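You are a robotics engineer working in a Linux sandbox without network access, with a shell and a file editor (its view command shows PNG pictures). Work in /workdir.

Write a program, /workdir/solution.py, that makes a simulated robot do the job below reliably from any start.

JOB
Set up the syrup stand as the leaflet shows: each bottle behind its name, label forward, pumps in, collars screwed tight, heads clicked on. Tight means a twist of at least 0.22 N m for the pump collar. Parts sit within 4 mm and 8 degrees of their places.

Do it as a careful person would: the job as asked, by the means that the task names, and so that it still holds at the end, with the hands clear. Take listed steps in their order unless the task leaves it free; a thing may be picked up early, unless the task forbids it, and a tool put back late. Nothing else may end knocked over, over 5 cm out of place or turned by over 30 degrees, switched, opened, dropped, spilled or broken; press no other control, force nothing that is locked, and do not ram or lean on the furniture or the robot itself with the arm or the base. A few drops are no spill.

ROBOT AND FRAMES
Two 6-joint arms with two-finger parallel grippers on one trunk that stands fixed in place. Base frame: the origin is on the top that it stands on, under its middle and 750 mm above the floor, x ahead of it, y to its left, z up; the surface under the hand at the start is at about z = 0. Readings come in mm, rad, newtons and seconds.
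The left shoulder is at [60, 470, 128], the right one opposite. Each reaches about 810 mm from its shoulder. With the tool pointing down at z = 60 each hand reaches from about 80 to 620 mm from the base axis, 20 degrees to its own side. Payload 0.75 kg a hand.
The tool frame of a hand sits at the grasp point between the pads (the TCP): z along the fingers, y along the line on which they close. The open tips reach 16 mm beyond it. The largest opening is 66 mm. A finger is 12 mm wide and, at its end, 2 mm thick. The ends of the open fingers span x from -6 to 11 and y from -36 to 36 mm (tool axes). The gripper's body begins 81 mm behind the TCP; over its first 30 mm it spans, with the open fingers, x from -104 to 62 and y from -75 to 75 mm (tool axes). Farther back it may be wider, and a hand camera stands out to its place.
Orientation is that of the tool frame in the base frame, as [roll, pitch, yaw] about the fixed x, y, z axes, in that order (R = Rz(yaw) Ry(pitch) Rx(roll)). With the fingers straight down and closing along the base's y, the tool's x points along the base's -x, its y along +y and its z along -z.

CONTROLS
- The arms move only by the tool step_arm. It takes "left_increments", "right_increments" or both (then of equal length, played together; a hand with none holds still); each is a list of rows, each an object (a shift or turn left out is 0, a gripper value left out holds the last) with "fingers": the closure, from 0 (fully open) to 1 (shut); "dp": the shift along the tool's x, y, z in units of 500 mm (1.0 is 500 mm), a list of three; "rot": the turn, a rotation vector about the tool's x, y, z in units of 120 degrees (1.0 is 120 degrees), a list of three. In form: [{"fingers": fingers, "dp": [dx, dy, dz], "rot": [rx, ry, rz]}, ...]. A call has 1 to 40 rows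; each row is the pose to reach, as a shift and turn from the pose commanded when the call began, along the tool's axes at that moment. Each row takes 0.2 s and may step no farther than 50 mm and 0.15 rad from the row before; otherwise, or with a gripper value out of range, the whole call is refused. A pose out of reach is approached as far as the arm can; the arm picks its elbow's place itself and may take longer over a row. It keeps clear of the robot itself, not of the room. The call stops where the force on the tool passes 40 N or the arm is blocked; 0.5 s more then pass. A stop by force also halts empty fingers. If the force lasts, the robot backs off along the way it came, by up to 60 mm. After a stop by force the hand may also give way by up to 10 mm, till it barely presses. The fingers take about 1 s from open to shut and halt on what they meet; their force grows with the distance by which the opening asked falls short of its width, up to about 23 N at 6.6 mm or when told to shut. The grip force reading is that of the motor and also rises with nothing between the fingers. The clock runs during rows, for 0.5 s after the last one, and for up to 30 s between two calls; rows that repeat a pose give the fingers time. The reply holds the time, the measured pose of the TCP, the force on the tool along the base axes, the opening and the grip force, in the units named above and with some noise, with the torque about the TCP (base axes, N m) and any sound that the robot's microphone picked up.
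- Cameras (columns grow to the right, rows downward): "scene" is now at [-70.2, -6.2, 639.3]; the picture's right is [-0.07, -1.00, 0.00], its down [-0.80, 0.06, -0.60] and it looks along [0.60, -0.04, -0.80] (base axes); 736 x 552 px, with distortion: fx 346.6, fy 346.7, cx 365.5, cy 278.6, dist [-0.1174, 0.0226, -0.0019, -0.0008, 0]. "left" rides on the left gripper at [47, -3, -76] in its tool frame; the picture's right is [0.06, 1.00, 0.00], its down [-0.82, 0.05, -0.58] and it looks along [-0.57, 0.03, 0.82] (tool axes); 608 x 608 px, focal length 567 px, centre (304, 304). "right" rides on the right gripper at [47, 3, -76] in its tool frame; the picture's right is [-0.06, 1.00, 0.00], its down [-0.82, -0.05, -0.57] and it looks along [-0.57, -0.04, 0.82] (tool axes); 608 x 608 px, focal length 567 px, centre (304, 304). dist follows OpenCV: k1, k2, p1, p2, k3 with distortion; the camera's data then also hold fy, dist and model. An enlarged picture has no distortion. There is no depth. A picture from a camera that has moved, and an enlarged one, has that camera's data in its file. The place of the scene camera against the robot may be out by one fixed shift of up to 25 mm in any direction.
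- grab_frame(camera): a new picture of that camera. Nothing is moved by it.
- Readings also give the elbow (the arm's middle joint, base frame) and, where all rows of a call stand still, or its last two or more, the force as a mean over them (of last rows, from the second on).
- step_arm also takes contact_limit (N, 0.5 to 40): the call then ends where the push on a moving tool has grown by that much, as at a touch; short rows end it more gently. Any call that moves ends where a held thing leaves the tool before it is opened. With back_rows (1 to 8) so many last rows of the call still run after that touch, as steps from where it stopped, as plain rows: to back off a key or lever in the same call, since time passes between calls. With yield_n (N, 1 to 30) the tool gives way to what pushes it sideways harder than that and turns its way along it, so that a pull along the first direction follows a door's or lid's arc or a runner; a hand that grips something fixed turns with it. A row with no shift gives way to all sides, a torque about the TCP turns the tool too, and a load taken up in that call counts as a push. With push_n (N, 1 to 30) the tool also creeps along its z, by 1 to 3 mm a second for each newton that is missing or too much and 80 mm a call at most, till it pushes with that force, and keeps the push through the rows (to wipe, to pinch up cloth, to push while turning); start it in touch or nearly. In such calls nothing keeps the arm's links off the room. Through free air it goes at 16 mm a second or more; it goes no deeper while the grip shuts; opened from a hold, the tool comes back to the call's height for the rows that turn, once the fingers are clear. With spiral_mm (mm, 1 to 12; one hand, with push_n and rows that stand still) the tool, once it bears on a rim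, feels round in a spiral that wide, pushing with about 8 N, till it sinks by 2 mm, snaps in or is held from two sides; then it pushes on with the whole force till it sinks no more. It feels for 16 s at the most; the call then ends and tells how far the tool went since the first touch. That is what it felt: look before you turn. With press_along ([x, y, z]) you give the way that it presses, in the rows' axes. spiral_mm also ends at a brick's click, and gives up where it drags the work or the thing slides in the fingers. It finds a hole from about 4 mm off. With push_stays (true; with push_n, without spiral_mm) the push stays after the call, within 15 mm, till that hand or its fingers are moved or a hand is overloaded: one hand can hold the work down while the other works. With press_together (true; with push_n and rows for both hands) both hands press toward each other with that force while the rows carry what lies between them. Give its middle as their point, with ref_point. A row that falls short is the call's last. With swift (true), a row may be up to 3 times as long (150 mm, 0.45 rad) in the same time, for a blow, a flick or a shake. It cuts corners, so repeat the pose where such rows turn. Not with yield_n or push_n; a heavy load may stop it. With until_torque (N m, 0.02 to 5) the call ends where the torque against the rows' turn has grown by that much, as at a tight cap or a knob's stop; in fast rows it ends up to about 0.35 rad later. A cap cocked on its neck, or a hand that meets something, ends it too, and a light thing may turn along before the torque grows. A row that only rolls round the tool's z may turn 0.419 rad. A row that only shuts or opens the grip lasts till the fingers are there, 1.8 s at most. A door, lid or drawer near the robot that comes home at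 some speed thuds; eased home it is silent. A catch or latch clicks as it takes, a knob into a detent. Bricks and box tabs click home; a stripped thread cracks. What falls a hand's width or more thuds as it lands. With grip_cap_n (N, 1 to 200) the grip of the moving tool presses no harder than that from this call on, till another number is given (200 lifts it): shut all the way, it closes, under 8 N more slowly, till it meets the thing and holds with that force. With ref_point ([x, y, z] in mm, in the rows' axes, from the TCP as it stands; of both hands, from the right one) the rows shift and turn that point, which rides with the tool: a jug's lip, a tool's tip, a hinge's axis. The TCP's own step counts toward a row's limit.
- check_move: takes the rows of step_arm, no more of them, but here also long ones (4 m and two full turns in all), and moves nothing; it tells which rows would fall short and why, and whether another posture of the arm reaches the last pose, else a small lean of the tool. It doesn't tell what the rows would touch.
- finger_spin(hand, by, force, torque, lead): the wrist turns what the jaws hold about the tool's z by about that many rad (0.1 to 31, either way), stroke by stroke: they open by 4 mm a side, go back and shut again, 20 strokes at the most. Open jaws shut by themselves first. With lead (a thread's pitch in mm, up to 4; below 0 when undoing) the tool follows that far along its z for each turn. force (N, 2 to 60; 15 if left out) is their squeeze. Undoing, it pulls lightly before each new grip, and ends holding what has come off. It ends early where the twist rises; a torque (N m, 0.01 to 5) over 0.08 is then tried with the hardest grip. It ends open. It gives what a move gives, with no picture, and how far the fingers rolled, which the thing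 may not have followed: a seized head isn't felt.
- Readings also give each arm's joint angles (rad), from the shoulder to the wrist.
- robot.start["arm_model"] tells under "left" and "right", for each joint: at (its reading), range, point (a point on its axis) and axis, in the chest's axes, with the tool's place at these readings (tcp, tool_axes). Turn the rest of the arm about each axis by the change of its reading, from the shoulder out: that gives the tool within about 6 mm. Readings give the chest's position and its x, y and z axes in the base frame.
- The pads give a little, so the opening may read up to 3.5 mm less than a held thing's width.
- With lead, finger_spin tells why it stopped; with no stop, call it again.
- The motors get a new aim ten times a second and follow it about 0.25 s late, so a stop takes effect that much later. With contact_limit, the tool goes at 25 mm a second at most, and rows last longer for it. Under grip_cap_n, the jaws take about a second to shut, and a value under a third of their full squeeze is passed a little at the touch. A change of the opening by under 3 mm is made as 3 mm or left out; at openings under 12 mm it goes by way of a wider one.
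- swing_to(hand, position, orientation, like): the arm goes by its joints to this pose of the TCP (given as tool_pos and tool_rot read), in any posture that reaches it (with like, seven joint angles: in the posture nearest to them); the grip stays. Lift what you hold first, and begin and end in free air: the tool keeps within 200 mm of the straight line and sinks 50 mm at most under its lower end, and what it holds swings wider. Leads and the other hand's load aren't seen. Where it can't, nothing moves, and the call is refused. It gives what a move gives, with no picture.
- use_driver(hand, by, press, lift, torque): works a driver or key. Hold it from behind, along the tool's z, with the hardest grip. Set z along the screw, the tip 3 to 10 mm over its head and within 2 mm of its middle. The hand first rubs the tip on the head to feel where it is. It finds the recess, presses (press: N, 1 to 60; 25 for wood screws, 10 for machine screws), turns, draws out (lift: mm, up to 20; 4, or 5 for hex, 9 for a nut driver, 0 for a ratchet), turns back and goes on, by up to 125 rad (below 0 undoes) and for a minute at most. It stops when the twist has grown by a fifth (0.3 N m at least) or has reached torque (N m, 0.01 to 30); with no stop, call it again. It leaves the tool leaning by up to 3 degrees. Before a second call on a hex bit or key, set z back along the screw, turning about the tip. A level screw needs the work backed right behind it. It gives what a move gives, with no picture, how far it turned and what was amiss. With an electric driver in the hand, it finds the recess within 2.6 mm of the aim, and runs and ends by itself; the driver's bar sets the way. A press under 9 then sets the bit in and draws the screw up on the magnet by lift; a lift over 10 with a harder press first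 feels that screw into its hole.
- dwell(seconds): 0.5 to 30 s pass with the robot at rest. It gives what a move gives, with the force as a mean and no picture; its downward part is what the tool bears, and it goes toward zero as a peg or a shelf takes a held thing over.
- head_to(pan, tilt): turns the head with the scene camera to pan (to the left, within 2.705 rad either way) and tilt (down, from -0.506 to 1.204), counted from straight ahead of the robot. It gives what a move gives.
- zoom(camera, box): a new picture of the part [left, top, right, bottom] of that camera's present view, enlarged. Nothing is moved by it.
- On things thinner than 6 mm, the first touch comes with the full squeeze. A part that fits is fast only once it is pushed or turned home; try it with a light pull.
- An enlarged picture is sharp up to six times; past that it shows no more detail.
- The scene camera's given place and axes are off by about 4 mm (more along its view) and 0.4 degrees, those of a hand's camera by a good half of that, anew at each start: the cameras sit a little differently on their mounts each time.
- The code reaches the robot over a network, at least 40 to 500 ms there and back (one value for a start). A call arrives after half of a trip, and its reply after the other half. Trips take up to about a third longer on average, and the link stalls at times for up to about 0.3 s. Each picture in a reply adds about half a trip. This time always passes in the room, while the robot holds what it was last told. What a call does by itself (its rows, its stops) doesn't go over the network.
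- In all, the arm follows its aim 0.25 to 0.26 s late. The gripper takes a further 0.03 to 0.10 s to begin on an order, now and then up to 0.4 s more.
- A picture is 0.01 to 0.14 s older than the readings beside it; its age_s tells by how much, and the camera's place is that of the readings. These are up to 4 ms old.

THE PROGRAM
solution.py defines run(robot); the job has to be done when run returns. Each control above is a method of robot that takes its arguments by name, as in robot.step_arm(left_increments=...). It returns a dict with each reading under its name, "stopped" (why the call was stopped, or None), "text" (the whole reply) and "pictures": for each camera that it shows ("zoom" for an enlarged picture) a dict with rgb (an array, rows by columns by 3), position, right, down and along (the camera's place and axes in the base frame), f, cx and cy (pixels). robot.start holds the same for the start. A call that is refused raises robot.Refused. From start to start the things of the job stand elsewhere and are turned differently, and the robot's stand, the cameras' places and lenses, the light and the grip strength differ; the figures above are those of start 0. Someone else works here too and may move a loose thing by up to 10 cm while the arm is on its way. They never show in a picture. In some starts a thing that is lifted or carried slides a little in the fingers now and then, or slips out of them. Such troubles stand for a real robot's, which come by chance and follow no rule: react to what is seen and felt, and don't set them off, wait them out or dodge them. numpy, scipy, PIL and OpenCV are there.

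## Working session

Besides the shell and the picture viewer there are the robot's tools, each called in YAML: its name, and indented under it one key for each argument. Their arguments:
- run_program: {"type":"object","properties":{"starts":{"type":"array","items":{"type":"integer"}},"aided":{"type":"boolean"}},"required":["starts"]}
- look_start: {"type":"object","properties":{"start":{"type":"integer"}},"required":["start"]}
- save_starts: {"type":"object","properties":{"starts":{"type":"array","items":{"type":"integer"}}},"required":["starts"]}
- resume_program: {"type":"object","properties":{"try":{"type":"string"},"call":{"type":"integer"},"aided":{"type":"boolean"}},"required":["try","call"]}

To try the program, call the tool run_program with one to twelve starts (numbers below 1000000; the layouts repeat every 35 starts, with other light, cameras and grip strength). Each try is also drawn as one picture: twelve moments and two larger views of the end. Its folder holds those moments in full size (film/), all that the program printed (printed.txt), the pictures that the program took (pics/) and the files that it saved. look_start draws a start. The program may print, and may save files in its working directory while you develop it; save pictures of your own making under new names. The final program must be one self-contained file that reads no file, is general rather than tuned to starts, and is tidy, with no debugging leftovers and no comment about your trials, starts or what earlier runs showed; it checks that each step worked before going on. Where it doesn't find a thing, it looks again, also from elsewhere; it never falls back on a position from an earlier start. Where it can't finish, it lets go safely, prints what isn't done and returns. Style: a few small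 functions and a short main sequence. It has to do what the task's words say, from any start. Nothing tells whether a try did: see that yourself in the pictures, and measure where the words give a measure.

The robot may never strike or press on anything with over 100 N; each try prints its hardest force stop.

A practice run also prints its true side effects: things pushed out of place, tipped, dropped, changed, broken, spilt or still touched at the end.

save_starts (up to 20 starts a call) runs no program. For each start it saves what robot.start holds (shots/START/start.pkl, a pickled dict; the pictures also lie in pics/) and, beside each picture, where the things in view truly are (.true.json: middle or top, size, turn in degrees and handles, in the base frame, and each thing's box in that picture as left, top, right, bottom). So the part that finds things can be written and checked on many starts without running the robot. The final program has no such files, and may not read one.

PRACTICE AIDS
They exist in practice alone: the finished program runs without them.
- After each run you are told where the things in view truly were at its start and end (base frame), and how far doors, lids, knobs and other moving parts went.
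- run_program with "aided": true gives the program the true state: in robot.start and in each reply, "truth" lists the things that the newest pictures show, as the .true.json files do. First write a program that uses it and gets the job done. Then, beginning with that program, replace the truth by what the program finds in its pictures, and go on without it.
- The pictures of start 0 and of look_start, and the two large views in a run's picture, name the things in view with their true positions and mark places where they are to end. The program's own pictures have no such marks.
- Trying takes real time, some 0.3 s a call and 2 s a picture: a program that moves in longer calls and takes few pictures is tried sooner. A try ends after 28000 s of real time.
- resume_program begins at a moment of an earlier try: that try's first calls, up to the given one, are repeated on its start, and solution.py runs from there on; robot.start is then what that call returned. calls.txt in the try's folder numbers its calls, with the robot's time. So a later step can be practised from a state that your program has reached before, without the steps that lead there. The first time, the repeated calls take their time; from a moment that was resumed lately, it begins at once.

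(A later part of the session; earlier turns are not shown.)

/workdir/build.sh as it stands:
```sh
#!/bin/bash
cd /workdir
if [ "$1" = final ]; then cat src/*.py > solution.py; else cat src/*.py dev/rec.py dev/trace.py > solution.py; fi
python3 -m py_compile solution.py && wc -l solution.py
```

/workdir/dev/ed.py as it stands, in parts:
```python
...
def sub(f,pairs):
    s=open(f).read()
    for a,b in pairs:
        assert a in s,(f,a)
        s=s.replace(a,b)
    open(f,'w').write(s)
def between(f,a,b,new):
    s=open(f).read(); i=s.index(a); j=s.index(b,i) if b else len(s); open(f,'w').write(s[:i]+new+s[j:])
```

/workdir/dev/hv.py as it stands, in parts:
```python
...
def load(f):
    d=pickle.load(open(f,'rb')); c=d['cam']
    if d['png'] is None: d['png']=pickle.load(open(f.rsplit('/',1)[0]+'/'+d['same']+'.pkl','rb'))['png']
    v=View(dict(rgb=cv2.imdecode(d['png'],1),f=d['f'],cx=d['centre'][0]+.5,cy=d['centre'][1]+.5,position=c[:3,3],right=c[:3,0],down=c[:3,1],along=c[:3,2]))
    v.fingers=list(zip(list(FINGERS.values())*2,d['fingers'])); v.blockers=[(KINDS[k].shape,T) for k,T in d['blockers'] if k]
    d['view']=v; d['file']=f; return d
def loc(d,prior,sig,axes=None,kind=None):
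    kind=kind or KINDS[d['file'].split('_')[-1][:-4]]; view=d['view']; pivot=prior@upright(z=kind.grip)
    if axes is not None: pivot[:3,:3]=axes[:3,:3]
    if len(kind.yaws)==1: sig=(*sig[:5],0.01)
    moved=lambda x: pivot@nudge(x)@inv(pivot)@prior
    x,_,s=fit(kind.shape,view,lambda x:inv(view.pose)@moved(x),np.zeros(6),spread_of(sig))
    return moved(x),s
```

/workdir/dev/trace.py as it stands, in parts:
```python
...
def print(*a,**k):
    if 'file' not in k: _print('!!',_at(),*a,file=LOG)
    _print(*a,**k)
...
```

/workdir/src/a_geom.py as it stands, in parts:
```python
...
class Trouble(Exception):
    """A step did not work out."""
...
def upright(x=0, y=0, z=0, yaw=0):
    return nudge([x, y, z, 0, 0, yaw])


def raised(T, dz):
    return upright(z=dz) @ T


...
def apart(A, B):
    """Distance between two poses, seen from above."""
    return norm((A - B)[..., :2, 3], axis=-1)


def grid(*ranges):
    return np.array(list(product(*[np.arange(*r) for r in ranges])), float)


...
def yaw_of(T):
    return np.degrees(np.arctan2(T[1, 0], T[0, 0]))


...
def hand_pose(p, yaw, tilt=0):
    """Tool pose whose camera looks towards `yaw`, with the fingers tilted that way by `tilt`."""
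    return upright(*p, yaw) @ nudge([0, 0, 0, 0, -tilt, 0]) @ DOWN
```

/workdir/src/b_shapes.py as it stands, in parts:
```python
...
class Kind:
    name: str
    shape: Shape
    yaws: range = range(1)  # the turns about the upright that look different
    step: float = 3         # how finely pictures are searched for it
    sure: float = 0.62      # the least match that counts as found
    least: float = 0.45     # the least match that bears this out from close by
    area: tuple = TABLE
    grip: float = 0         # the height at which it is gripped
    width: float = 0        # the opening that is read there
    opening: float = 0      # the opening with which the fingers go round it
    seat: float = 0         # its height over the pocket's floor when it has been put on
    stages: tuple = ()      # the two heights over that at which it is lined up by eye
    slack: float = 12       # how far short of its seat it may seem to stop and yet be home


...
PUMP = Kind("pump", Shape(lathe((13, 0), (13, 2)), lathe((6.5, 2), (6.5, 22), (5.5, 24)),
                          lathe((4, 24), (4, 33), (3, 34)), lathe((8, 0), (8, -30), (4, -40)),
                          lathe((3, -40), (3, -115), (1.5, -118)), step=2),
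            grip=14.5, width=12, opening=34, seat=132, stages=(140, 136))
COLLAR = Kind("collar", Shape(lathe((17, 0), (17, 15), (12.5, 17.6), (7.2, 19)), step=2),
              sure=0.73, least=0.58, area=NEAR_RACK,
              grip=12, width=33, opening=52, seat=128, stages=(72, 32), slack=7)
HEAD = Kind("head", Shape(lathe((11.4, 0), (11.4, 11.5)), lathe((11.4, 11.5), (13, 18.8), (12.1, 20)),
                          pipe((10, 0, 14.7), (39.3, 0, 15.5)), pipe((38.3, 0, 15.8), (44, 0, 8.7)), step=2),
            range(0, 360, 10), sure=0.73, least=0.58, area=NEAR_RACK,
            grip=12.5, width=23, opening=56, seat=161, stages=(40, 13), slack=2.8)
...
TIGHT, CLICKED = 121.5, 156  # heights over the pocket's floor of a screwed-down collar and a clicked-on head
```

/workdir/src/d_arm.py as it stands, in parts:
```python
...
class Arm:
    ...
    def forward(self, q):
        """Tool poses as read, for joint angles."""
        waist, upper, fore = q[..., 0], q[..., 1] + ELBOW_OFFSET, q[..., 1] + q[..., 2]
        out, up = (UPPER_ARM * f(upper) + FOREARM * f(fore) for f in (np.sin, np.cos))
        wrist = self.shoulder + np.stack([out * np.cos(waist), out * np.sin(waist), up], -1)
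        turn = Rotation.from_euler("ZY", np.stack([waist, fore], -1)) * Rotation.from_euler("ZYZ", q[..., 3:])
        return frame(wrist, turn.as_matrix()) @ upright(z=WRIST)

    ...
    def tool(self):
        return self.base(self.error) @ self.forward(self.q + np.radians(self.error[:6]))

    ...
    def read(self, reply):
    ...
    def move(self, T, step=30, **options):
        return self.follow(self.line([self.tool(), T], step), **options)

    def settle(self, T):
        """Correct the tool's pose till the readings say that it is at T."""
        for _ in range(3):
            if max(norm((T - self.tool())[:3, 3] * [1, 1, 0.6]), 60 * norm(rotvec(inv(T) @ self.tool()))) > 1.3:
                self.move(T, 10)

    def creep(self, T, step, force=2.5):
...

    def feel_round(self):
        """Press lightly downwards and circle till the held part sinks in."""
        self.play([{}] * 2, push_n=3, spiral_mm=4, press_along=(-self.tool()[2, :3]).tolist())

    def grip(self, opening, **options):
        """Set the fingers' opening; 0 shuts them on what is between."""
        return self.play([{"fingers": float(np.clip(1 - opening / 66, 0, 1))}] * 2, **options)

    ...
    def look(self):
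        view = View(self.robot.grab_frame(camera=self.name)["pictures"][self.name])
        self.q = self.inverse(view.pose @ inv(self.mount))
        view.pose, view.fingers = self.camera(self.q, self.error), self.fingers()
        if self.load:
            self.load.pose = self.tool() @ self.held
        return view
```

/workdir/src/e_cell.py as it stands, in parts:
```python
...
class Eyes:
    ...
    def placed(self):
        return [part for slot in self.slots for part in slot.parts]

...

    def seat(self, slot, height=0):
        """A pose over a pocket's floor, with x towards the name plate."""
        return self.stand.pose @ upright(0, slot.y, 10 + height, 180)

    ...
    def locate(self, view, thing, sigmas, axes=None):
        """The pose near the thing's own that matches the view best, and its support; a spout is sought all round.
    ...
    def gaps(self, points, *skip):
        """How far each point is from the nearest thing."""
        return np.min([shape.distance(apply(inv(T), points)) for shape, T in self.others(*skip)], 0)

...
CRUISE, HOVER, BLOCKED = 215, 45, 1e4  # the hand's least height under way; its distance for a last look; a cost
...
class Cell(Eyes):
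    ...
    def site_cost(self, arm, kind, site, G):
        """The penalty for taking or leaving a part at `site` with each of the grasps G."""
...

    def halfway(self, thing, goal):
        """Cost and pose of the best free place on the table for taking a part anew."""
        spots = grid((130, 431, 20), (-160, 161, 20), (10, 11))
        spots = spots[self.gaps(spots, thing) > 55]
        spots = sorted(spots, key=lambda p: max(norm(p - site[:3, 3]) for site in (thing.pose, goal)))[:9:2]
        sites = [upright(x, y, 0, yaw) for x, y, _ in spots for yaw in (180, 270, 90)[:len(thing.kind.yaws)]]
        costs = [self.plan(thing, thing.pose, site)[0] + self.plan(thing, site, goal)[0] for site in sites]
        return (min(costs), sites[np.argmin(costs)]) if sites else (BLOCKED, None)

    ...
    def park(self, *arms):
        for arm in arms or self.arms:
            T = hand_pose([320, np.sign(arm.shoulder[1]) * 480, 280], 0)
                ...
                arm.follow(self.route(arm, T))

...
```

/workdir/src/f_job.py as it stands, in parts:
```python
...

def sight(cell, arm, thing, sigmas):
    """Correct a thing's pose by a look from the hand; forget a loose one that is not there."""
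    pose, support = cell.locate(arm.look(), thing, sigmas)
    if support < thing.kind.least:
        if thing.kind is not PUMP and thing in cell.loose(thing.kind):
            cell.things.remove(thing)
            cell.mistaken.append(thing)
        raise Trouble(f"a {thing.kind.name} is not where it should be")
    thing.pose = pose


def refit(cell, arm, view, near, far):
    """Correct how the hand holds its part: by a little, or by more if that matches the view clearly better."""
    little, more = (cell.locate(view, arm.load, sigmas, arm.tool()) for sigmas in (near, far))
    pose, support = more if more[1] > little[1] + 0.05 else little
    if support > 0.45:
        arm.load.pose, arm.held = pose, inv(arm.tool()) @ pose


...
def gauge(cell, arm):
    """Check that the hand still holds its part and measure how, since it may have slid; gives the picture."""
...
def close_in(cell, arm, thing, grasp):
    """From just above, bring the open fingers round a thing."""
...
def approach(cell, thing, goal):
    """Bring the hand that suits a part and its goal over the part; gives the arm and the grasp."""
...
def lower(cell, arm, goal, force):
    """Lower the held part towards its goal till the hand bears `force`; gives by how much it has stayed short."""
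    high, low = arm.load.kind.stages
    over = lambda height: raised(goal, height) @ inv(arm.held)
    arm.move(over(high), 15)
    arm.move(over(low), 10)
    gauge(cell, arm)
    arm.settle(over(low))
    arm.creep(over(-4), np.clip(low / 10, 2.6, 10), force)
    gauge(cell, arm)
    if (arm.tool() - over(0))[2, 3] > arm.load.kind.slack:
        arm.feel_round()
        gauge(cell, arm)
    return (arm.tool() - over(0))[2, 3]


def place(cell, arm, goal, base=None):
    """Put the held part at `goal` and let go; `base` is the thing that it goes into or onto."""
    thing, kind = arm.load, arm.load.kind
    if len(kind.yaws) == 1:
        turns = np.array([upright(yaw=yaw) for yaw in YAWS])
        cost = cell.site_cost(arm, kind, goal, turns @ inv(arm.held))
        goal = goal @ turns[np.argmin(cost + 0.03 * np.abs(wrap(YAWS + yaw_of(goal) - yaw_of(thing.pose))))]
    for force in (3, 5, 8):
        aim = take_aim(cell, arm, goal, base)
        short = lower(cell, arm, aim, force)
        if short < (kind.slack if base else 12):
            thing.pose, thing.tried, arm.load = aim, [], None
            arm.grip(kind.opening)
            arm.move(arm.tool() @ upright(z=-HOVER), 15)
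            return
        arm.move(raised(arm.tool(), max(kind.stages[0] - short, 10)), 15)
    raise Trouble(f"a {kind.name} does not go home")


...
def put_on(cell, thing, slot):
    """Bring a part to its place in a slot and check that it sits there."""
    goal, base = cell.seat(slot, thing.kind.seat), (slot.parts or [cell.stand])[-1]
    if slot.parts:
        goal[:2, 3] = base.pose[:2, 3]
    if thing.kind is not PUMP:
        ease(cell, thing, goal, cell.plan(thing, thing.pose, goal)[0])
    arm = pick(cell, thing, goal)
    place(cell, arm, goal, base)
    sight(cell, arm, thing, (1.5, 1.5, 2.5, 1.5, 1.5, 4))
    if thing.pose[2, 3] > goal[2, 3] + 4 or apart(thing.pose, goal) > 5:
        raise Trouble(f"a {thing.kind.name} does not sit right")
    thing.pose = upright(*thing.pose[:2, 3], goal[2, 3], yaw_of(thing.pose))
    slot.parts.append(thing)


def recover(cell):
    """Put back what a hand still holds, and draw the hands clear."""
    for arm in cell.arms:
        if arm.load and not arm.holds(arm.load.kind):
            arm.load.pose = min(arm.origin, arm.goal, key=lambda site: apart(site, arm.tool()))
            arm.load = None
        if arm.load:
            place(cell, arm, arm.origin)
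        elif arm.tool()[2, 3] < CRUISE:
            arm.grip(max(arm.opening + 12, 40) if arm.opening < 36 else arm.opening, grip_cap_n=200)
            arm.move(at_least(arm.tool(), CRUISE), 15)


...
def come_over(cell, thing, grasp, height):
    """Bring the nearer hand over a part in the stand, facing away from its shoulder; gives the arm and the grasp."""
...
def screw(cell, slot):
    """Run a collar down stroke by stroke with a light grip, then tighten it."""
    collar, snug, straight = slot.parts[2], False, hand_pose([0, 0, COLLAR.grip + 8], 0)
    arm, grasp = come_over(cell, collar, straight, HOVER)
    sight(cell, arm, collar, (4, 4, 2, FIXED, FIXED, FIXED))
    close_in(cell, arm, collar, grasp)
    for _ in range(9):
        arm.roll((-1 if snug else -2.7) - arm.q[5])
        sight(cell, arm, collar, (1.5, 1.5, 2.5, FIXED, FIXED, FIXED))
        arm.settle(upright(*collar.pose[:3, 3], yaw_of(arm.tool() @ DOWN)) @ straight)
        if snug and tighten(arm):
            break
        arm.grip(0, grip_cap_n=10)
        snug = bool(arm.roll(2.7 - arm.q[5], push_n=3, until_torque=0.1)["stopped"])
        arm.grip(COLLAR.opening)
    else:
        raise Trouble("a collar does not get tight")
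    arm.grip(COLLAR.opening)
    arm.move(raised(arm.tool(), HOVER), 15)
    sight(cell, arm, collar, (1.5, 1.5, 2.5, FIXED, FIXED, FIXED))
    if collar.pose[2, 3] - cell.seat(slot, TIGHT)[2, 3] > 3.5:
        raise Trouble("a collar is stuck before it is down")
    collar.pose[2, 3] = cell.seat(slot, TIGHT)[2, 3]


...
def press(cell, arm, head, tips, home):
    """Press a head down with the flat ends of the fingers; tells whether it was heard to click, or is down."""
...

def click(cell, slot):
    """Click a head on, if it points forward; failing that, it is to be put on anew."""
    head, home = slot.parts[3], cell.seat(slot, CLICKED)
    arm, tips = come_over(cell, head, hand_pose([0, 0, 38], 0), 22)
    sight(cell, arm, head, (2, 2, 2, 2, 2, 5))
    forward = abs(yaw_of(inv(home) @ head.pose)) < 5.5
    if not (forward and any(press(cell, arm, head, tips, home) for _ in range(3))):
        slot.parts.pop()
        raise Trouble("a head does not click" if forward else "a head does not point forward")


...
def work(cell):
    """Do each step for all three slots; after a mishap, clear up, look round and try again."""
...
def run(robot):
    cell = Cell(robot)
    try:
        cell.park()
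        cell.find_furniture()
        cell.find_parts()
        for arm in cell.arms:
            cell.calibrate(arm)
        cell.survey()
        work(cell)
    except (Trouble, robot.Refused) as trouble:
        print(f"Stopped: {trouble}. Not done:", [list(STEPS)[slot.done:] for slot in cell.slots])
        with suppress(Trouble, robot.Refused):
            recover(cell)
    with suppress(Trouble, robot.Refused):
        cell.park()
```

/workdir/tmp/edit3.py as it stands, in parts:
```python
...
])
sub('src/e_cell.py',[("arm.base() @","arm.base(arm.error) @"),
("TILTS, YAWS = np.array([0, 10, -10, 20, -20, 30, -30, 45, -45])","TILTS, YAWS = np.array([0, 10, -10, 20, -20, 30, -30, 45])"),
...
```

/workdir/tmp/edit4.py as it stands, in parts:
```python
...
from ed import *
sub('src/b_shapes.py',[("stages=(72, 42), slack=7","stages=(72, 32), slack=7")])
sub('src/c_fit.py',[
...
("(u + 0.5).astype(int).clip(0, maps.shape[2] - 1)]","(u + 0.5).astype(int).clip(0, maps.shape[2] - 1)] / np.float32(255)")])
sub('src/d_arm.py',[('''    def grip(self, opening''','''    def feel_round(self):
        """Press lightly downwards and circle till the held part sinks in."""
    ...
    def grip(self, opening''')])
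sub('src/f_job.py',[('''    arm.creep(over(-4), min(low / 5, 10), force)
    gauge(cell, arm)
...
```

```bash
cd /workdir; for s in 133 105 119 109; do echo "--- $s"; awk '/== .* head on/{p=1} /== .* head clicked/{p=0} p' runs/029_start$s/log.txt | awk '/PICKED/{q=1} /== /{q=0; print} q' | grep -A3 -E 'creep|==' | grep -E 'creep|==|sight|gauge' | awk '!(/gauge/ && last~/gauge/){print} {last=$0}' | sed -E 's/moved.*sup/sup/; s/ +/ /g' | cut -c1-150; done
```

```text
--- 133
== #762 t1406 head on 85
 #789 t1456 creep 7 off [ 0.4 -0.4 6.4] z/F 14.3/3 12.2/3 14.8/2 7.5/4 7.3/4 6.4/9 6.4/-1 lat 1.3 0.5 0.6 0.6 0.6
 #790 t1456 gauge H o309_head (252.6 58.3 173.3 yaw -180 lean 0.2) sup 0.72 ERR [-1.8 -0.4 0.3] yaw 2 TILT 0
 #793 t1462 sight H o311_head (252.7 58.2 173.4 yaw -180 lean 0.4) sup 0.81 ERR [-1.7 -0.4 0.3] yaw 2 TILT 1
== #793 t1462 head on 0
 #822 t1516 creep 8 off [-0.4 0.1 4.6] z/F 13.6/1 9.1/1 9.0/-1 8.9/2 9.0/1 6.8/6 4.7/13 4.6/3 lat 0.6 0.5 0.5 0.4 0.4
 #823 t1516 gauge H o322_head (253.1 -26.4 171.9 yaw -179 lean 0.6) sup 0.74 ERR [-0.3 -0.3 0.7] yaw 1 TILT 1
 #826 t1522 sight H o324_head (253.5 -26.2 171.8 yaw -179 lean 1.3) sup 0.79 ERR [-0.1 0. 0.4] yaw 1 TILT 1
== #826 t1522 head on -85
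 #852 t1588 creep 6 off [-0.8 1.1 7.3] z/F 15.2/0 12.3/1 11.0/4 9.4/6 7.9/13 7.3/-2 lat 0.5 0.6 0.8 2.3 1.3
 #853 t1588 gauge H o335_head (253.0 -108.7 174.0 yaw -179 lean 0.3) sup 0.64 ERR [ 0.6 0.2 -0.9] yaw 0 TILT 4
 #868 t1612 creep 8 off [ 0.4 -0.1 3.2] z/F 15.9/4 12.8/4 10.3/2 7.0/3 6.6/6 4.1/9 3.2/13 3.2/0 lat 0.3 0.7 0.9 0.6 0.4
 #869 t1612 gauge H o343_head (254.8 -110.5 171.3 yaw -178 lean 0.8) sup 0.79 ERR [ 1.3 -0.6 0. ] yaw 2 TILT 1
 #872 t1618 sight H o345_head (255.1 -111.9 171.0 yaw -179 lean 1.5) sup 0.85 ERR [ 1.6 -0.7 -0.4] yaw 1 TILT 1
--- 105
== #503 t846 head on 85
 #529 t889 creep 8 off [-0.7 0.7 5.6] z/F 18.9/-3 10.1/-1 10.1/-1 8.0/2 6.4/6 5.7/1 5.6/7 5.6/2 lat 1.3 1.5 1.4 1.0 1.0
 #530 t889 gauge H o197_head (267.1 -10.1 173.1 yaw -180 lean 0.9) sup 0.77 ERR [-0.4 -0.9 -0.1] yaw 1 TILT 1
 #533 t894 sight H o199_head (267.3 -10.3 173.5 yaw 180 lean 1.1) sup 0.86 ERR [ 0.6 -1. 0.3] yaw 1 TILT 1
== #533 t894 head on 0
 #558 t936 creep 7 off [-0.4 -0.8 4. ] z/F 16.2/3 12.9/3 10.7/4 5.1/7 5.1/5 3.9/11 4.0/-5 lat 1.6 0.7 0.6 0.9 0.8
 #559 t936 gauge H o210_head (267.9 -97.1 171.7 yaw -180 lean 0.7) sup 0.80 ERR [ 0.3 -0.8 -0.4] yaw -1 TILT 1
 #562 t940 sight H o212_head (267.8 -97.0 172.1 yaw -179 lean 1.3) sup 0.94 ERR [ 0.2 -0.6 -0.1] yaw -0 TILT 1
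== #562 t940 head on -85
 #578 t982 gauge H o217_head (150.5 -137.6 40.9 yaw -90 lean 0.8) sup 0.76 ERR [ 0.5 1.2 -0.3] yaw -4 TILT 1
 #592 t1000 creep 8 off [-0.1 0.2 4.2] z/F 13.3/0 11.7/2 8.2/3 6.3/-1 5.2/2 4.2/5 4.1/8 4.2/-0 lat 0.7 1.3 1.3 1.8 0.2
 #593 t1000 gauge H o221_head (149.0 -140.3 0.5 yaw -90 lean 0.3) sup 0.74 ERR [0.9 1.6 0.5] yaw -4 TILT 0
 #602 t1021 creep 3 off [-1.7 0.4 1. ] z/F 18.0/4 8.5/4 1.0/4 lat 1.4 0.3 1.7
 #603 t1021 sight H o224_head (147.5 -142.1 -0.2 yaw -86 lean 0.0) sup 0.84 ERR [ 0.5 0.8 -0.2] yaw -0 TILT 0
 #609 t1029 gauge H o225_head (146.9 -141.3 37.7 yaw -86 lean 0.8) sup 0.79 ERR [ 0. 0.7 -1. ] yaw 0 TILT 0
 #622 t1051 creep 7 off [0.2 0.2 4.7] z/F 14.4/0 12.0/4 8.9/1 8.3/2 6.6/6 4.9/10 4.7/1 lat 0.9 0.1 0.3 0.3 0.3
 #623 t1051 gauge H o233_head (268.0 -180.9 172.8 yaw 180 lean 1.2) sup 0.81 ERR [-0.2 -0.5 1.1] yaw -0 TILT 2
 #626 t1055 sight H o235_head (268.2 -180.9 172.2 yaw -180 lean 1.3) sup 0.89 ERR [-0.1 -0.6 0.5] yaw 0 TILT 2
--- 119
== #526 t922 head on 85
 #552 t966 creep 7 off [-0.5 0. 6.5] z/F 14.3/2 12.4/1 9.7/2 8.1/1 7.4/3 6.5/8 6.5/-2 lat 0.5 0.5 0.5 0.6 0.5
 #553 t966 gauge H o201_head (272.4 -0.5 173.7 yaw -179 lean 0.5) sup 0.82 ERR [-0.9 -0.7 0.5] yaw 2 TILT 1
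 #556 t972 sight H o203_head (272.4 0.1 173.8 yaw -180 lean 1.3) sup 0.90 ERR [-1. -1.2 0.5] yaw 1 TILT 1
== #556 t972 head on 0
 #582 t1017 creep 8 off [-0.5 0. 4.5] z/F 16.2/2 12.6/2 11.6/4 10.6/0 7.5/3 6.7/4 4.7/10 4.5/1 lat 0.7 0.5 0.5 0.7 0.5
 #583 t1017 gauge H o214_head (273.6 -85.3 171.5 yaw -180 lean 0.3) sup 0.82 ERR [ 0.3 -0.5 -0.5] yaw -1 TILT 0
 #586 t1022 sight H o216_head (273.4 -85.7 171.9 yaw -179 lean 0.4) sup 0.87 ERR [ 0.1 -1. -0.2] yaw -0 TILT 0
== #586 t1022 head on -85
 #602 t1072 gauge H o221_head (390.5 -101.3 37.6 yaw 90 lean 1.1) sup 0.92 ERR [0.9 0.3 1.3] yaw 1 TILT 3
 #614 t1088 creep 8 off [-0.3 1.9 4.6] z/F 15.3/4 12.4/4 9.7/1 7.7/1 4.6/5 4.5/6 4.5/11 4.6/2 lat 1.5 1.4 1.4 1.8 1.9
 #615 t1088 gauge H o225_head (390.3 -98.1 0.9 yaw 90 lean 0.2) sup 0.91 ERR [0.7 1.3 1. ] yaw 1 TILT 2
 #625 t1116 creep 3 off [ 0.8 -0.2 1.2] z/F 18.2/3 9.6/4 1.2/3 lat 1.7 0.8 0.8
 #626 t1116 sight H o228_head (390.5 -98.5 0.2 yaw 90 lean 0.0) sup 0.76 ERR [0.7 0.9 0.2] yaw 1 TILT 0
 #632 t1124 gauge H o229_head (392.0 -97.5 37.3 yaw 91 lean 0.6) sup 0.79 ERR [0.9 1.1 0.1] yaw 0 TILT 0
 #647 t1150 creep 7 off [-0.8 0.4 4.4] z/F 13.2/3 10.8/2 9.4/1 8.3/0 7.0/3 4.5/8 4.4/1 lat 0.8 0.2 0.8 0.9 0.9
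 #648 t1150 gauge H o237_head (275.0 -170.3 172.4 yaw -179 lean 0.5) sup 0.78 ERR [0.8 0.4 0.5] yaw -0 TILT 1
 #651 t1155 sight H o239_head (274.7 -170.6 172.0 yaw -179 lean 0.3) sup 0.88 ERR [0.5 0.1 0. ] yaw -0 TILT 1
--- 109
== #519 t799 head on 85
 #546 t844 creep 7 off [-0.2 -0.2 6. ] z/F 17.8/2 12.5/1 8.8/-1 8.0/3 6.4/4 5.7/10 6.0/2 lat 0.9 0.2 0.4 0.5 0.3
 #547 t844 gauge H o198_head (274.5 -9.3 173.1 yaw -180 lean 0.8) sup 0.76 ERR [-0.1 -0.5 0.9] yaw 1 TILT 1
 #550 t848 sight H o200_head (274.7 -8.3 172.9 yaw -180 lean 1.1) sup 0.83 ERR [ 0.1 -0.4 0.5] yaw 1 TILT 2
== #550 t848 head on 0
 #573 t884 creep 6 off [-0.2 -0.3 6.7] z/F 15.9/1 11.2/2 9.7/2 8.7/4 6.9/8 6.7/-1 lat 1.3 0.8 0.3 0.3 0.3
 #574 t884 gauge H o211_head (275.0 -93.6 173.8 yaw -179 lean 0.2) sup 0.82 ERR [0.5 0.3 0.8] yaw -0 TILT 0
 #577 t888 sight H o213_head (275.5 -93.6 173.2 yaw -179 lean 0.1) sup 0.95 ERR [1. 0.1 0.2] yaw -0 TILT 0
== #577 t888 head on -85
 #604 t942 creep 7 off [-0. 0.3 3.5] z/F 16.3/3 12.4/3 10.4/3 7.6/3 4.4/7 3.5/12 3.5/0 lat 0.7 1.2 0.4 0.5 0.3
 #605 t942 gauge H o224_head (275.1 -178.7 171.4 yaw -180 lean 0.3) sup 0.93 ERR [ 0.6 -0.8 0.3] yaw 0 TILT 1
 #608 t946 sight H o226_head (275.2 -178.0 175.0 yaw -179 lean 0.3) sup 0.84 ERR [ 0.7 -0.3 4.1] yaw 1 TILT 1
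== #612 t950 head on -85
 #639 t989 creep 7 off [-0.4 0.5 -0.8] z/F 15.0/3 13.8/1 9.6/4 7.1/3 4.2/3 1.2/3 -0.8/3 lat 1.5 1.6 1.1 0.5 0.6
 #640 t989 gauge H o238_head (275.7 -180.2 166.1 yaw -180 lean 0.2) sup 0.69 ERR [ 1.2 -0.3 0.1] yaw 0 TILT 1
 #643 t994 sight H o240_head (272.6 -176.3 170.8 yaw 131 lean 2.2) sup 0.55 ERR [ 4.2 -70. -1.7] yaw -50 TILT 0
== #647 t1002 head on -85
== #692 t1163 head on -85
== #741 t1330 head on -85
== #790 t1501 head on -85
```

```bash
cd /workdir; cat tmp/gstat.py | head -40; cat dev/hv.py; cat dev/ed.py
```

```text
import glob,pickle,sys,numpy as np,collections
np.set_printoptions(suppress=True,precision=1,linewidth=200)
R=collections.defaultdict(list)
for d in sys.argv[1:]:
    X=[(f,pickle.load(open(f,'rb'))) for f in sorted(glob.glob(d+'/o*.pkl'))]
    for i,(f,x) in enumerate(X):
        k=f.split('_')[-1][:-4]; t=x['true']
        if not t: continue
        lean=np.degrees(np.arccos(min(1,x['pose'][2,2])))
        who=x['who']+('W' if x['who']=='gauge' and x['sig'][0]>2 else '')
        R[k,who,'S' if x['scene'] else 'H'].append(np.r_[t['err'],t['dyaw'] if k in('head','bottle') else 0,lean-t['tilt'],x['sup']])
        if x['who']=='gauge' and x['sig'][0]>2:
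            y=X[i-1][1]
            if x['sup']>y['sup']+0.05 or np.abs(y['true']['err']).max()>3.5 or t['tilt']>3:
                l0=np.degrees(np.arccos(min(1,y['pose'][2,2])))
                print(d[9:],f.split('/')[-1][:-4],'S' if x['scene'] else 'H','near %.2f'%y['sup'],y['true']['err'],'%.0f %.0f'%(y['true']['dyaw'] if k in('head','bottle') else 0,l0),'| far %.2f'%x['sup'],t['err'],'%.0f %.0f'%(t['dyaw'] if k in('head','bottle') else 0,lean),'| true tilt',t['tilt'])
for k in sorted(R):
    a=np.array(R[k]); print(k,len(a),'med',np.median(a[:,:5],0),'p90',np.percentile(np.abs(a[:,:5]),90,0),'sup %.2f %.2f %.2f'%tuple(np.percentile(a[:,5],[2,10,50])))
import glob,pickle,sys,time
for f in ('a_geom','b_shapes','c_fit'): exec(open(f'src/{f}.py').read())
exec(open('dev/rec.py').read().replace("open('log.txt', 'w', buffering=1)","sys.stdout").replace("open('moves.txt', 'w', buffering=1)","None").replace("open('truth.txt', 'w', buffering=1)","None"))
KINDS={k.name:k for k in (STAND,RACK,LEAFLET,BOTTLE,PUMP,COLLAR,HEAD,ARM_BASE,MAST)}
def load(f):
    d=pickle.load(open(f,'rb')); c=d['cam']
    if d['png'] is None: d['png']=pickle.load(open(f.rsplit('/',1)[0]+'/'+d['same']+'.pkl','rb'))['png']
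    v=View(dict(rgb=cv2.imdecode(d['png'],1),f=d['f'],cx=d['centre'][0]+.5,cy=d['centre'][1]+.5,position=c[:3,3],right=c[:3,0],down=c[:3,1],along=c[:3,2]))
    v.fingers=list(zip(list(FINGERS.values())*2,d['fingers'])); v.blockers=[(KINDS[k].shape,T) for k,T in d['blockers'] if k]
    d['view']=v; d['file']=f; return d
def loc(d,prior,sig,axes=None,kind=None):
    kind=kind or KINDS[d['file'].split('_')[-1][:-4]]; view=d['view']; pivot=prior@upright(z=kind.grip)
    if axes is not None: pivot[:3,:3]=axes[:3,:3]
    if len(kind.yaws)==1: sig=(*sig[:5],0.01)
    moved=lambda x: pivot@nudge(x)@inv(pivot)@prior
    x,_,s=fit(kind.shape,view,lambda x:inv(view.pose)@moved(x),np.zeros(6),spread_of(sig))
    return moved(x),s
import re
def sub(f,pairs):
    s=open(f).read()
    for a,b in pairs:
        assert a in s,(f,a)
        s=s.replace(a,b)
    open(f,'w').write(s)
def between(f,a,b,new):
    s=open(f).read(); i=s.index(a); j=s.index(b,i) if b else len(s); open(f,'w').write(s[:i]+new+s[j:])
```

```bash
cd /workdir; cat > tmp/ztest.py <<'E'
exec(open('dev/hv.py').read())
import collections
np.set_printoptions(suppress=True,precision=1,linewidth=200)
R=collections.defaultdict(list)
for f in sorted(glob.glob('runs/029*/o*.pkl')):
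    x=pickle.load(open(f,'rb'))
    if x['who']!='sight' or tuple(x['sig'])!=(1.5,1.5,2.5,1.5,1.5,4): continue
    d=load(f); k=f.split('_')[-1][:-4]; s={'collar':6.7,'head':0.93}.get(k,4)
    P,sup=loc(d,d['prior'],(1.5,1.5,s,1.5,1.5,4))
    row=[(d['pose']-d['prior'])[2,3],(P-d['prior'])[2,3],100*d['sup'],100*sup]
    if k=='collar':
        P2,sup2=loc(d,raised(d['prior'],-16),(1.5,1.5,s,1.5,1.5,4)); row+=[(P2-d['prior'])[2,3],100*sup2]
    R[k].append(row)
for k in R: print(k); print(np.array(R[k]).T)
E
python3 tmp/ztest.py
```

```text
bottle
[[ 0.1  0.1 -0.1 -0.2 -0.3 -0.4 -1.2  1.6  0.1  0.1 -0.1  0.2 -0.2  0.4  0.1 -0.6  1.8  0.4  0.4  0.8 -0. ]
 [-0.1  0.1  0.   0.3 -0.3  0.2 -1.   1.7  0.1  0.   0.1  0.1 -0.7 -0.1  0.6 -1.1  2.   0.4  0.4  1.2 -0.2]
 [76.  77.5 75.2 71.5 73.7 80.5 66.9 72.7 75.4 75.6 84.1 75.7 69.7 67.5 75.3 62.6 72.3 73.5 66.7 66.3 73.5]
 [80.4 74.2 75.4 70.5 74.4 79.3 72.9 76.5 76.4 76.4 82.7 70.2 64.8 68.2 74.6 58.2 65.6 74.9 67.6 73.6 71.9]]
pump
[[-0.8 -0.4  0.  -0.4 -0.3 -0.2 -0.4 -0.7 -0.6 -0.2 -0.2 -0.5  0.  -0.1  0.  -0.3 -0.5 -0.1 -0.4 -0.7 -0.8]
 [-0.9 -0.4  0.1 -0.4 -0.3 -0.3 -0.4 -0.7 -0.6 -0.2 -0.2  0.2  0.  -0.1  0.  -0.3 -0.5 -0.2 -0.4 -0.8 -1.1]
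 [80.8 79.5 79.6 78.4 77.7 81.4 80.5 81.4 76.2 78.9 81.1 76.7 79.9 80.3 80.9 74.  70.6 72.4 75.8 73.5 75.5]
 [81.  78.9 79.1 78.  78.3 80.8 80.8 81.5 77.2 78.9 81.9 81.5 79.9 80.5 82.  73.5 70.5 71.6 75.4 73.4 74.9]]
collar
[[-0.6  0.3  0.4  0.1  0.3  0.1  0.3  1.   1.9 -0.3  0.7  0.8  0.   1.1  2.1 -1.   0.6  1.   0.  -0.5  0.4]
 [-0.6  0.3  0.4  0.1  0.4  0.1  0.3  1.   2.  -0.4  0.7  0.8  0.   1.2  2.1 -1.   0.6  1.1  0.1 -0.5  0.4]
 [92.7 93.5 91.5 96.1 96.  85.1 96.  97.7 88.1 90.7 95.7 97.8 96.7 97.8 96.4 95.1 93.7 96.9 92.6 87.8 88. ]
 [89.7 93.5 89.7 96.1 96.  85.1 96.  97.7 88.1 90.5 95.7 97.8 96.7 97.2 96.4 95.1 91.9 97.  92.6 87.8 88. ]
 [-0.7  0.1  0.3  0.   0.3  0.   0.2  0.9  1.9 -0.4  0.6  0.7 -0.   1.   2.  -1.   0.5  0.9 -0.  -0.6  0.4]
 [89.2 95.2 93.  96.1 96.  84.9 96.  96.1 88.1 90.5 95.7 97.8 95.6 97.2 96.4 95.1 91.9 96.9 92.6 90.7 88. ]]
head
[[ 2.4  0.8  1.3  1.7  1.9  3.4 -0.2  0.6  0.5  2.   2.6  0.7  0.3  0.8 -0.1  1.5  2.4  0.6 -1.1  1.2  0.7  4.4  1.1]
 [ 1.9  0.6  0.8  1.2  1.3 -0.2  0.4  0.5  0.3  0.6  1.2  0.5  0.2  0.6 -0.1  1.3  1.9  0.4 -0.7  0.9  0.5  0.2  0.6]
 [85.6 93.7 88.8 82.6 94.8 83.6 55.1 86.9 89.2 80.  90.4 86.6 88.5 88.  96.2 72.6 80.8 79.1 85.1 85.9 79.3 75.3 81.9]
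 [86.3 93.8 85.7 80.7 92.3 83.5 48.6 86.  87.9 73.4 84.8 86.5 87.7 88.1 94.1 76.8 78.7 79.8 85.1 86.6 79.2 79.5 82.2]]
```

```bash
cd /workdir; cp -r src old/src_030; cat > tmp/e1.py <<'E'
import sys; sys.path.insert(0,'dev')
from ed import *
between('src/d_arm.py','    def feel_round','    def grip','')
sub('src/b_shapes.py',[('stages=(72, 32), slack=7)','stages=(72, 32), slack=20)'),
 ("# how far short of its seat it may seem to stop and yet be home","# how far short of its seat it may stop and yet slide home when let go")])
F='src/f_job.py'
between(F,'def sight','def refit','''def sight(cell, arm, thing, sigmas):
    """Correct a thing's pose by a look from the hand, if need be by a second one from farther off."""
    pose, support = cell.locate(arm.look(), thing, sigmas)
    if support < thing.kind.least:
        arm.move(arm.tool() @ upright(z=-20), 10)
        pose, support = cell.locate(arm.look(), thing, sigmas)
    if support < thing.kind.least:
        cell.forget(thing)
        raise Trouble(f"a {thing.kind.name} is not where it should be")
    thing.pose = pose


''')
sub(F,[('''    if (arm.tool() - over(0))[2, 3] > arm.load.kind.slack:
        arm.feel_round()
        gauge(cell, arm)
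''',''),
('''            arm.grip(kind.opening)
            arm.move(arm.tool() @ upright(z=-HOVER), 15)
''','''            arm.grip(kind.width + 7)
            let_go(arm, kind)
'''),
('''def place(cell''','''def let_go(arm, kind):
    arm.grip(kind.opening, grip_cap_n=200)
    arm.move(arm.tool() @ upright(z=-HOVER), 15)


def place(cell'''),
('''    sight(cell, arm, thing, (1.5, 1.5, 2.5, 1.5, 1.5, 4))
    if thing.pose[2, 3] > goal[2, 3] + 4 or apart(thing.pose, goal) > 5:
''','''    sight(cell, arm, thing, (1.5, 1.5, thing.kind.slack / 3, 1.5, 1.5, 4))
    if thing.pose[2, 3] > goal[2, 3] + 6:
'''),
('''        if arm.load:
            place(cell, arm, arm.origin)
''','''        if arm.load:
            put_back(cell, arm)
'''),
('''def recover(cell):''','''def put_back(cell, arm):
    """Put the held part where it was taken from; if that fails, choose a free place for the next try."""
    try:
        place(cell, arm, arm.origin)
    except Trouble:
        if arm.load and arm.load.kind is not PUMP:
            cost = lambda site: cell.site_cost(arm, arm.load.kind, site, inv(arm.held)[None])[0]
            arm.origin = min(cell.free_sites(arm.load, arm.tool()), key=cost, default=arm.origin)
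        raise


def recover(cell):'''),
('''    arm.grip(COLLAR.opening)
    arm.move(raised(arm.tool(), HOVER), 15)
''','''    let_go(arm, COLLAR)
'''),
('''        with suppress(Trouble, robot.Refused):
            recover(cell)
''','''        for _ in range(3):
            with suppress(Trouble, robot.Refused):
                recover(cell)
''')])
between(F,'def click','STEPS =','''def turn_head(cell, head, by):
    """Turn a head on its stem, with a light grip."""
    turned = head.pose @ upright(yaw=by)
    arm, come, _ = approach(cell, head, turned)
    close_in(cell, arm, head, come)
    arm.grip(0, grip_cap_n=10)
    arm.move(head.pose @ upright(yaw=by) @ inv(head.pose) @ arm.tool(), 10)
    let_go(arm, HEAD)
    head.pose = turned


def click(cell, slot):
    """Click a head on, once it points forward."""
    head, home = slot.parts[3], cell.seat(slot, CLICKED)
    arm, tips = come_over(cell, head, hand_pose([0, 0, 38], 0), 22)
    sight(cell, arm, head, (2, 2, 2, 2, 2, 5))
    if abs(askew := yaw_of(inv(home) @ head.pose)) > 5.5:
        turn_head(cell, head, np.clip(-askew, -60, 60))
        raise Trouble("a head did not point forward")
    if not any(press(cell, arm, head, tips, home) for _ in range(3)):
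        raise Trouble("a head does not click")


''')
E_='src/e_cell.py'
sub(E_,[('''    def seat(self''','''    def forget(self, thing):
        """Give up a part that is not where it was thought to be, if it is one that can stray."""
        if thing.kind is HEAD or (thing.kind is not PUMP and thing not in self.placed()):
            for things in (self.things, *(slot.parts for slot in self.slots)):
                things[:] = [t for t in things if t is not thing]
            self.mistaken.append(thing)

    def seat(self''')])
between(E_,'    def halfway','        costs = [self.plan','''    def free_sites(self, thing, *near):
        """Some poses in which a part could stand free on the table, near the given ones."""
        spots = grid((130, 431, 20), (-160, 161, 20), (10, 11))
        spots = spots[self.gaps(spots, thing) > 55]
        spots = sorted(spots, key=lambda p: max(norm(p - site[:3, 3]) for site in near))[:9:2]
        return [upright(x, y, 0, yaw) for x, y, _ in spots for yaw in (180, 270, 90)[:len(thing.kind.yaws)]]

    def halfway(self, thing, goal):
        """Cost and pose of the best free place on the table for taking a part anew."""
        sites = self.free_sites(thing, thing.pose, goal)
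''')
E
python3 tmp/e1.py; ./build.sh; awk 'length>120{print FILENAME": "FNR": "length}' src/*.py; grep -n '==' runs/029_start136/log.txt | tail -8
```

```text
1393 solution.py
src/e_cell.py: 139: 123
src/e_cell.py: 167: 139
403:== #507 t788 head on 85
425:== #536 t832 head on 0
432:== #545 t851 head on 0
454:== #575 t917 head on -85
479:== #612 t986 head on -85
501:== #642 t1028 head clicked 85
508:== #663 t1063 head clicked 0
515:== #681 t1092 head clicked -85
```

```bash
cd /workdir; cat > tmp/x_turn.py <<'E'
def _go(c):
    for slot,by in zip(c.slots,(20,-12,9)):
        turn_head(c,slot.parts[3],by)
    work(c); c.park()
E
python3 dev/resume.py runs/029_start136 642 tmp/x_turn.py
```

```text
(no output)
```

resume_program:
  try: "029_start136"
  call: 642
  aided: true

```text
start 136: the program ran to its end; ended at 1292 s after 163 calls; force stops 0; side effects: none; picture: runs/032_start136/film.png
truly, at the start (base frame, mm): vanilla syrup middle [255.0, 223.0, 66.0], turned -48.0 degrees; dip pump middle [383.0, -255.0, 82.0], turned -90.0 degrees; cherry syrup middle [300.0, 137.0, 66.0], turned -75.0 degrees; dip pump middle [383.0, -310.0, 82.0], turned -90.0 degrees; mint syrup middle [207.0, 121.0, 66.0], turned -98.0 degrees; dip pump middle [383.0, -365.0, 82.0], turned -90.0 degrees; pump collar middle [140.0, -282.0, 10.0], turned -89.0 degrees; pump head middle [192.0, -341.0, 10.0], turned -12.0 degrees; pump collar middle [160.0, -166.0, 10.0], turned -120.0 degrees; pump head middle [334.0, -261.0, 10.0], turned 173.0 degrees; pump collar middle [190.0, -259.0, 10.0], turned -88.0 degrees; pump head middle [246.0, -407.0, 10.0], turned -4.0 degrees; mill case middle [313.0, 610.0, 53.0], turned -90.0 degrees; thumb nut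 middle [263.0, 470.0, 9.0], turned -90.0 degrees; domed thumb nut middle [333.0, 470.0, 10.0], turned -90.0 degrees; thumb nut middle [198.0, 470.0, 9.0], turned -90.0 degrees
truly, at the end (base frame, mm): vanilla syrup middle [263.0, 5.0, 76.0], turned -91.0 degrees; dip pump middle [263.0, 5.0, 100.0], turned -32.0 degrees; cherry syrup middle [262.0, -80.0, 76.0], turned -90.0 degrees; dip pump middle [262.0, -165.0, 100.0], turned -92.0 degrees; mint syrup middle [263.0, -165.0, 76.0], turned -92.0 degrees; dip pump middle [262.0, -80.0, 100.0], turned -40.0 degrees; pump collar middle [262.0, -80.0, 140.0], turned -98.0 degrees; pump head middle [245.0, -80.0, 176.0], turned -91.0 degrees; pump collar middle [263.0, 5.0, 140.0], turned -117.0 degrees; pump head middle [246.0, -165.0, 176.0], turned -90.0 degrees; pump collar middle [263.0, -165.0, 140.0], turned -99.0 degrees; pump head middle [246.0, 4.0, 176.0], turned -89.0 degrees; mill case middle [313.0, 610.0, 53.0], turned -90.0 degrees; domed thumb nut middle [333.0, 470.0, 10.0], turned -90.0 degrees; thumb nut middle [263.0, 470.0, 9.0], turned -90.0 degrees; crank middle [391.0, 401.0, 19.0], turned -93.0 degrees
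Trying again: a head did not point forward.
Trying again: a head did not point forward.
Trying again: a head did not point forward.
```

```bash
cd /workdir; grep -E 'sight|!!|==|press|SNAP' runs/032_start136/log.txt | sed -E 's/moved.*sup/sup/; s/ +/ /g' | cut -c1-130 | tail -32; ./build.sh
```

```text
 #675 t1084 sight H o005_head (253.5 -5.1 172.3 yaw 179 lean 0.4) sup 0.90 ERR [-0.9 0.1 0.3] yaw -0 TILT 1
 #680 t1089 sight H o006_head (253.2 -4.5 171.2 yaw 178 lean 0.4) sup 0.77 ERR [-1.2 0.8 -0.8] yaw -1 TILT 1
== #685 t1099 head clicked 85
 #688 t1106 sight H o007_head (254.1 -4.7 173.0 yaw -173 lean 0.3) sup 0.82 ERR [-0.1 0. 1.1] yaw -1 TILT 1
 #691 t1116 sight H o008_head (253.9 -4.8 172.7 yaw -172 lean 1.3) sup 0.94 ERR [-0.5 -0.2 0.5] yaw 0 TILT 1
 #696 t1122 sight H o009_head (253.9 -4.8 172.7 yaw -172 lean 1.3) sup 0.89 ERR [-0.5 -0.3 0.5] yaw 0 TILT 1
!! #703 t1133 Trying again: a head did not point forward.
== #708 t1144 head clicked 85
 #711 t1152 sight H o011_head (254.2 -5.1 173.2 yaw -180 lean 0.4) sup 0.78 ERR [-0.2 0.6 1.3] yaw -1 TILT 1
 [724 step_arm t=1167] heard: snap SNAP ['heard: snap']
 #725 t1168 creep 9 SNAP off [ 1.6 0.4 15.8] z/F 34.0/3 28.0/2 27.4/1 22.4/4 22.4/7 21.3/11 20.1/17 15.7/26 15.8/11 lat 1.5 1.7 1.
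 #728 t1171 press H o012_head (254.4 -5.2 167.0 yaw -180 lean 0.2) sup 0.80 ERR [0.1 0.4 1. ] yaw -1 TILT 0
== #728 t1171 head clicked 0
 #732 t1183 sight H o013_head (254.7 -90.9 173.5 yaw 169 lean 0.6) sup 0.76 ERR [ 0.6 -1. -0.6] yaw 1 TILT 1
 #735 t1190 sight H o014_head (253.8 -91.2 173.7 yaw 167 lean 0.9) sup 0.84 ERR [-0.3 -0.9 -0.5] yaw -1 TILT 1
 #740 t1196 sight H o015_head (254.0 -91.4 173.6 yaw 167 lean 0.9) sup 0.76 ERR [-0.1 -1. -0.6] yaw -1 TILT 1
!! #747 t1208 Trying again: a head did not point forward.
== #751 t1212 head clicked 0
 #754 t1219 sight H o017_head (254.7 -90.8 173.7 yaw 180 lean 4.5) sup 0.77 ERR [ 0.9 -0.6 -1. ] yaw 1 TILT 5
 [764 step_arm t=1231] heard: snap SNAP ['heard: snap']
 #765 t1232 creep 9 SNAP off [ 0.7 1.2 17.4] z/F 34.3/4 29.6/4 27.2/1 25.5/2 25.1/5 22.8/11 21.4/20 17.3/24 17.4/8 lat 0.3 0.8 1.2
 #768 t1236 press H o018_head (254.5 -89.6 165.8 yaw -180 lean 1.6) sup 0.83 ERR [ 1.1 -0.2 -0.3] yaw 1 TILT 1
== #768 t1236 head clicked -85
 #771 t1240 sight H o019_head (254.8 -175.2 173.2 yaw -160 lean 0.8) sup 0.72 ERR [ 0.5 -0.1 -0.6] yaw 1 TILT 1
 #774 t1245 sight H o020_head (254.1 -175.6 173.4 yaw -161 lean 0.6) sup 0.89 ERR [-0.2 -0.2 -0.5] yaw 0 TILT 1
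 #779 t1251 sight H o021_head (254.4 -175.6 173.5 yaw -161 lean 0.6) sup 0.77 ERR [-0. -0.1 -0.4] yaw -0 TILT 1
!! #783 t1261 Trying again: a head did not point forward.
== #787 t1264 head clicked -85
 #790 t1270 sight H o023_head (254.5 -175.3 173.2 yaw -180 lean 0.8) sup 0.69 ERR [ 0.2 -0.8 -0.6] yaw 0 TILT 1
 [800 step_arm t=1282] heard: snap SNAP ['heard: snap']
 #801 t1283 creep 8 SNAP off [ 0.1 0.5 17.3] z/F 33.9/3 30.6/1 27.7/1 24.9/2 24.6/6 21.9/16 17.3/20 17.3/6 lat 0.4 0.4 0.6 0.7 0.6
 #804 t1287 press H o024_head (254.7 -175.2 165.5 yaw -179 lean 0.2) sup 0.72 ERR [ 0.3 -0.7 -0.5] yaw 1 TILT 0
1393 solution.py
```

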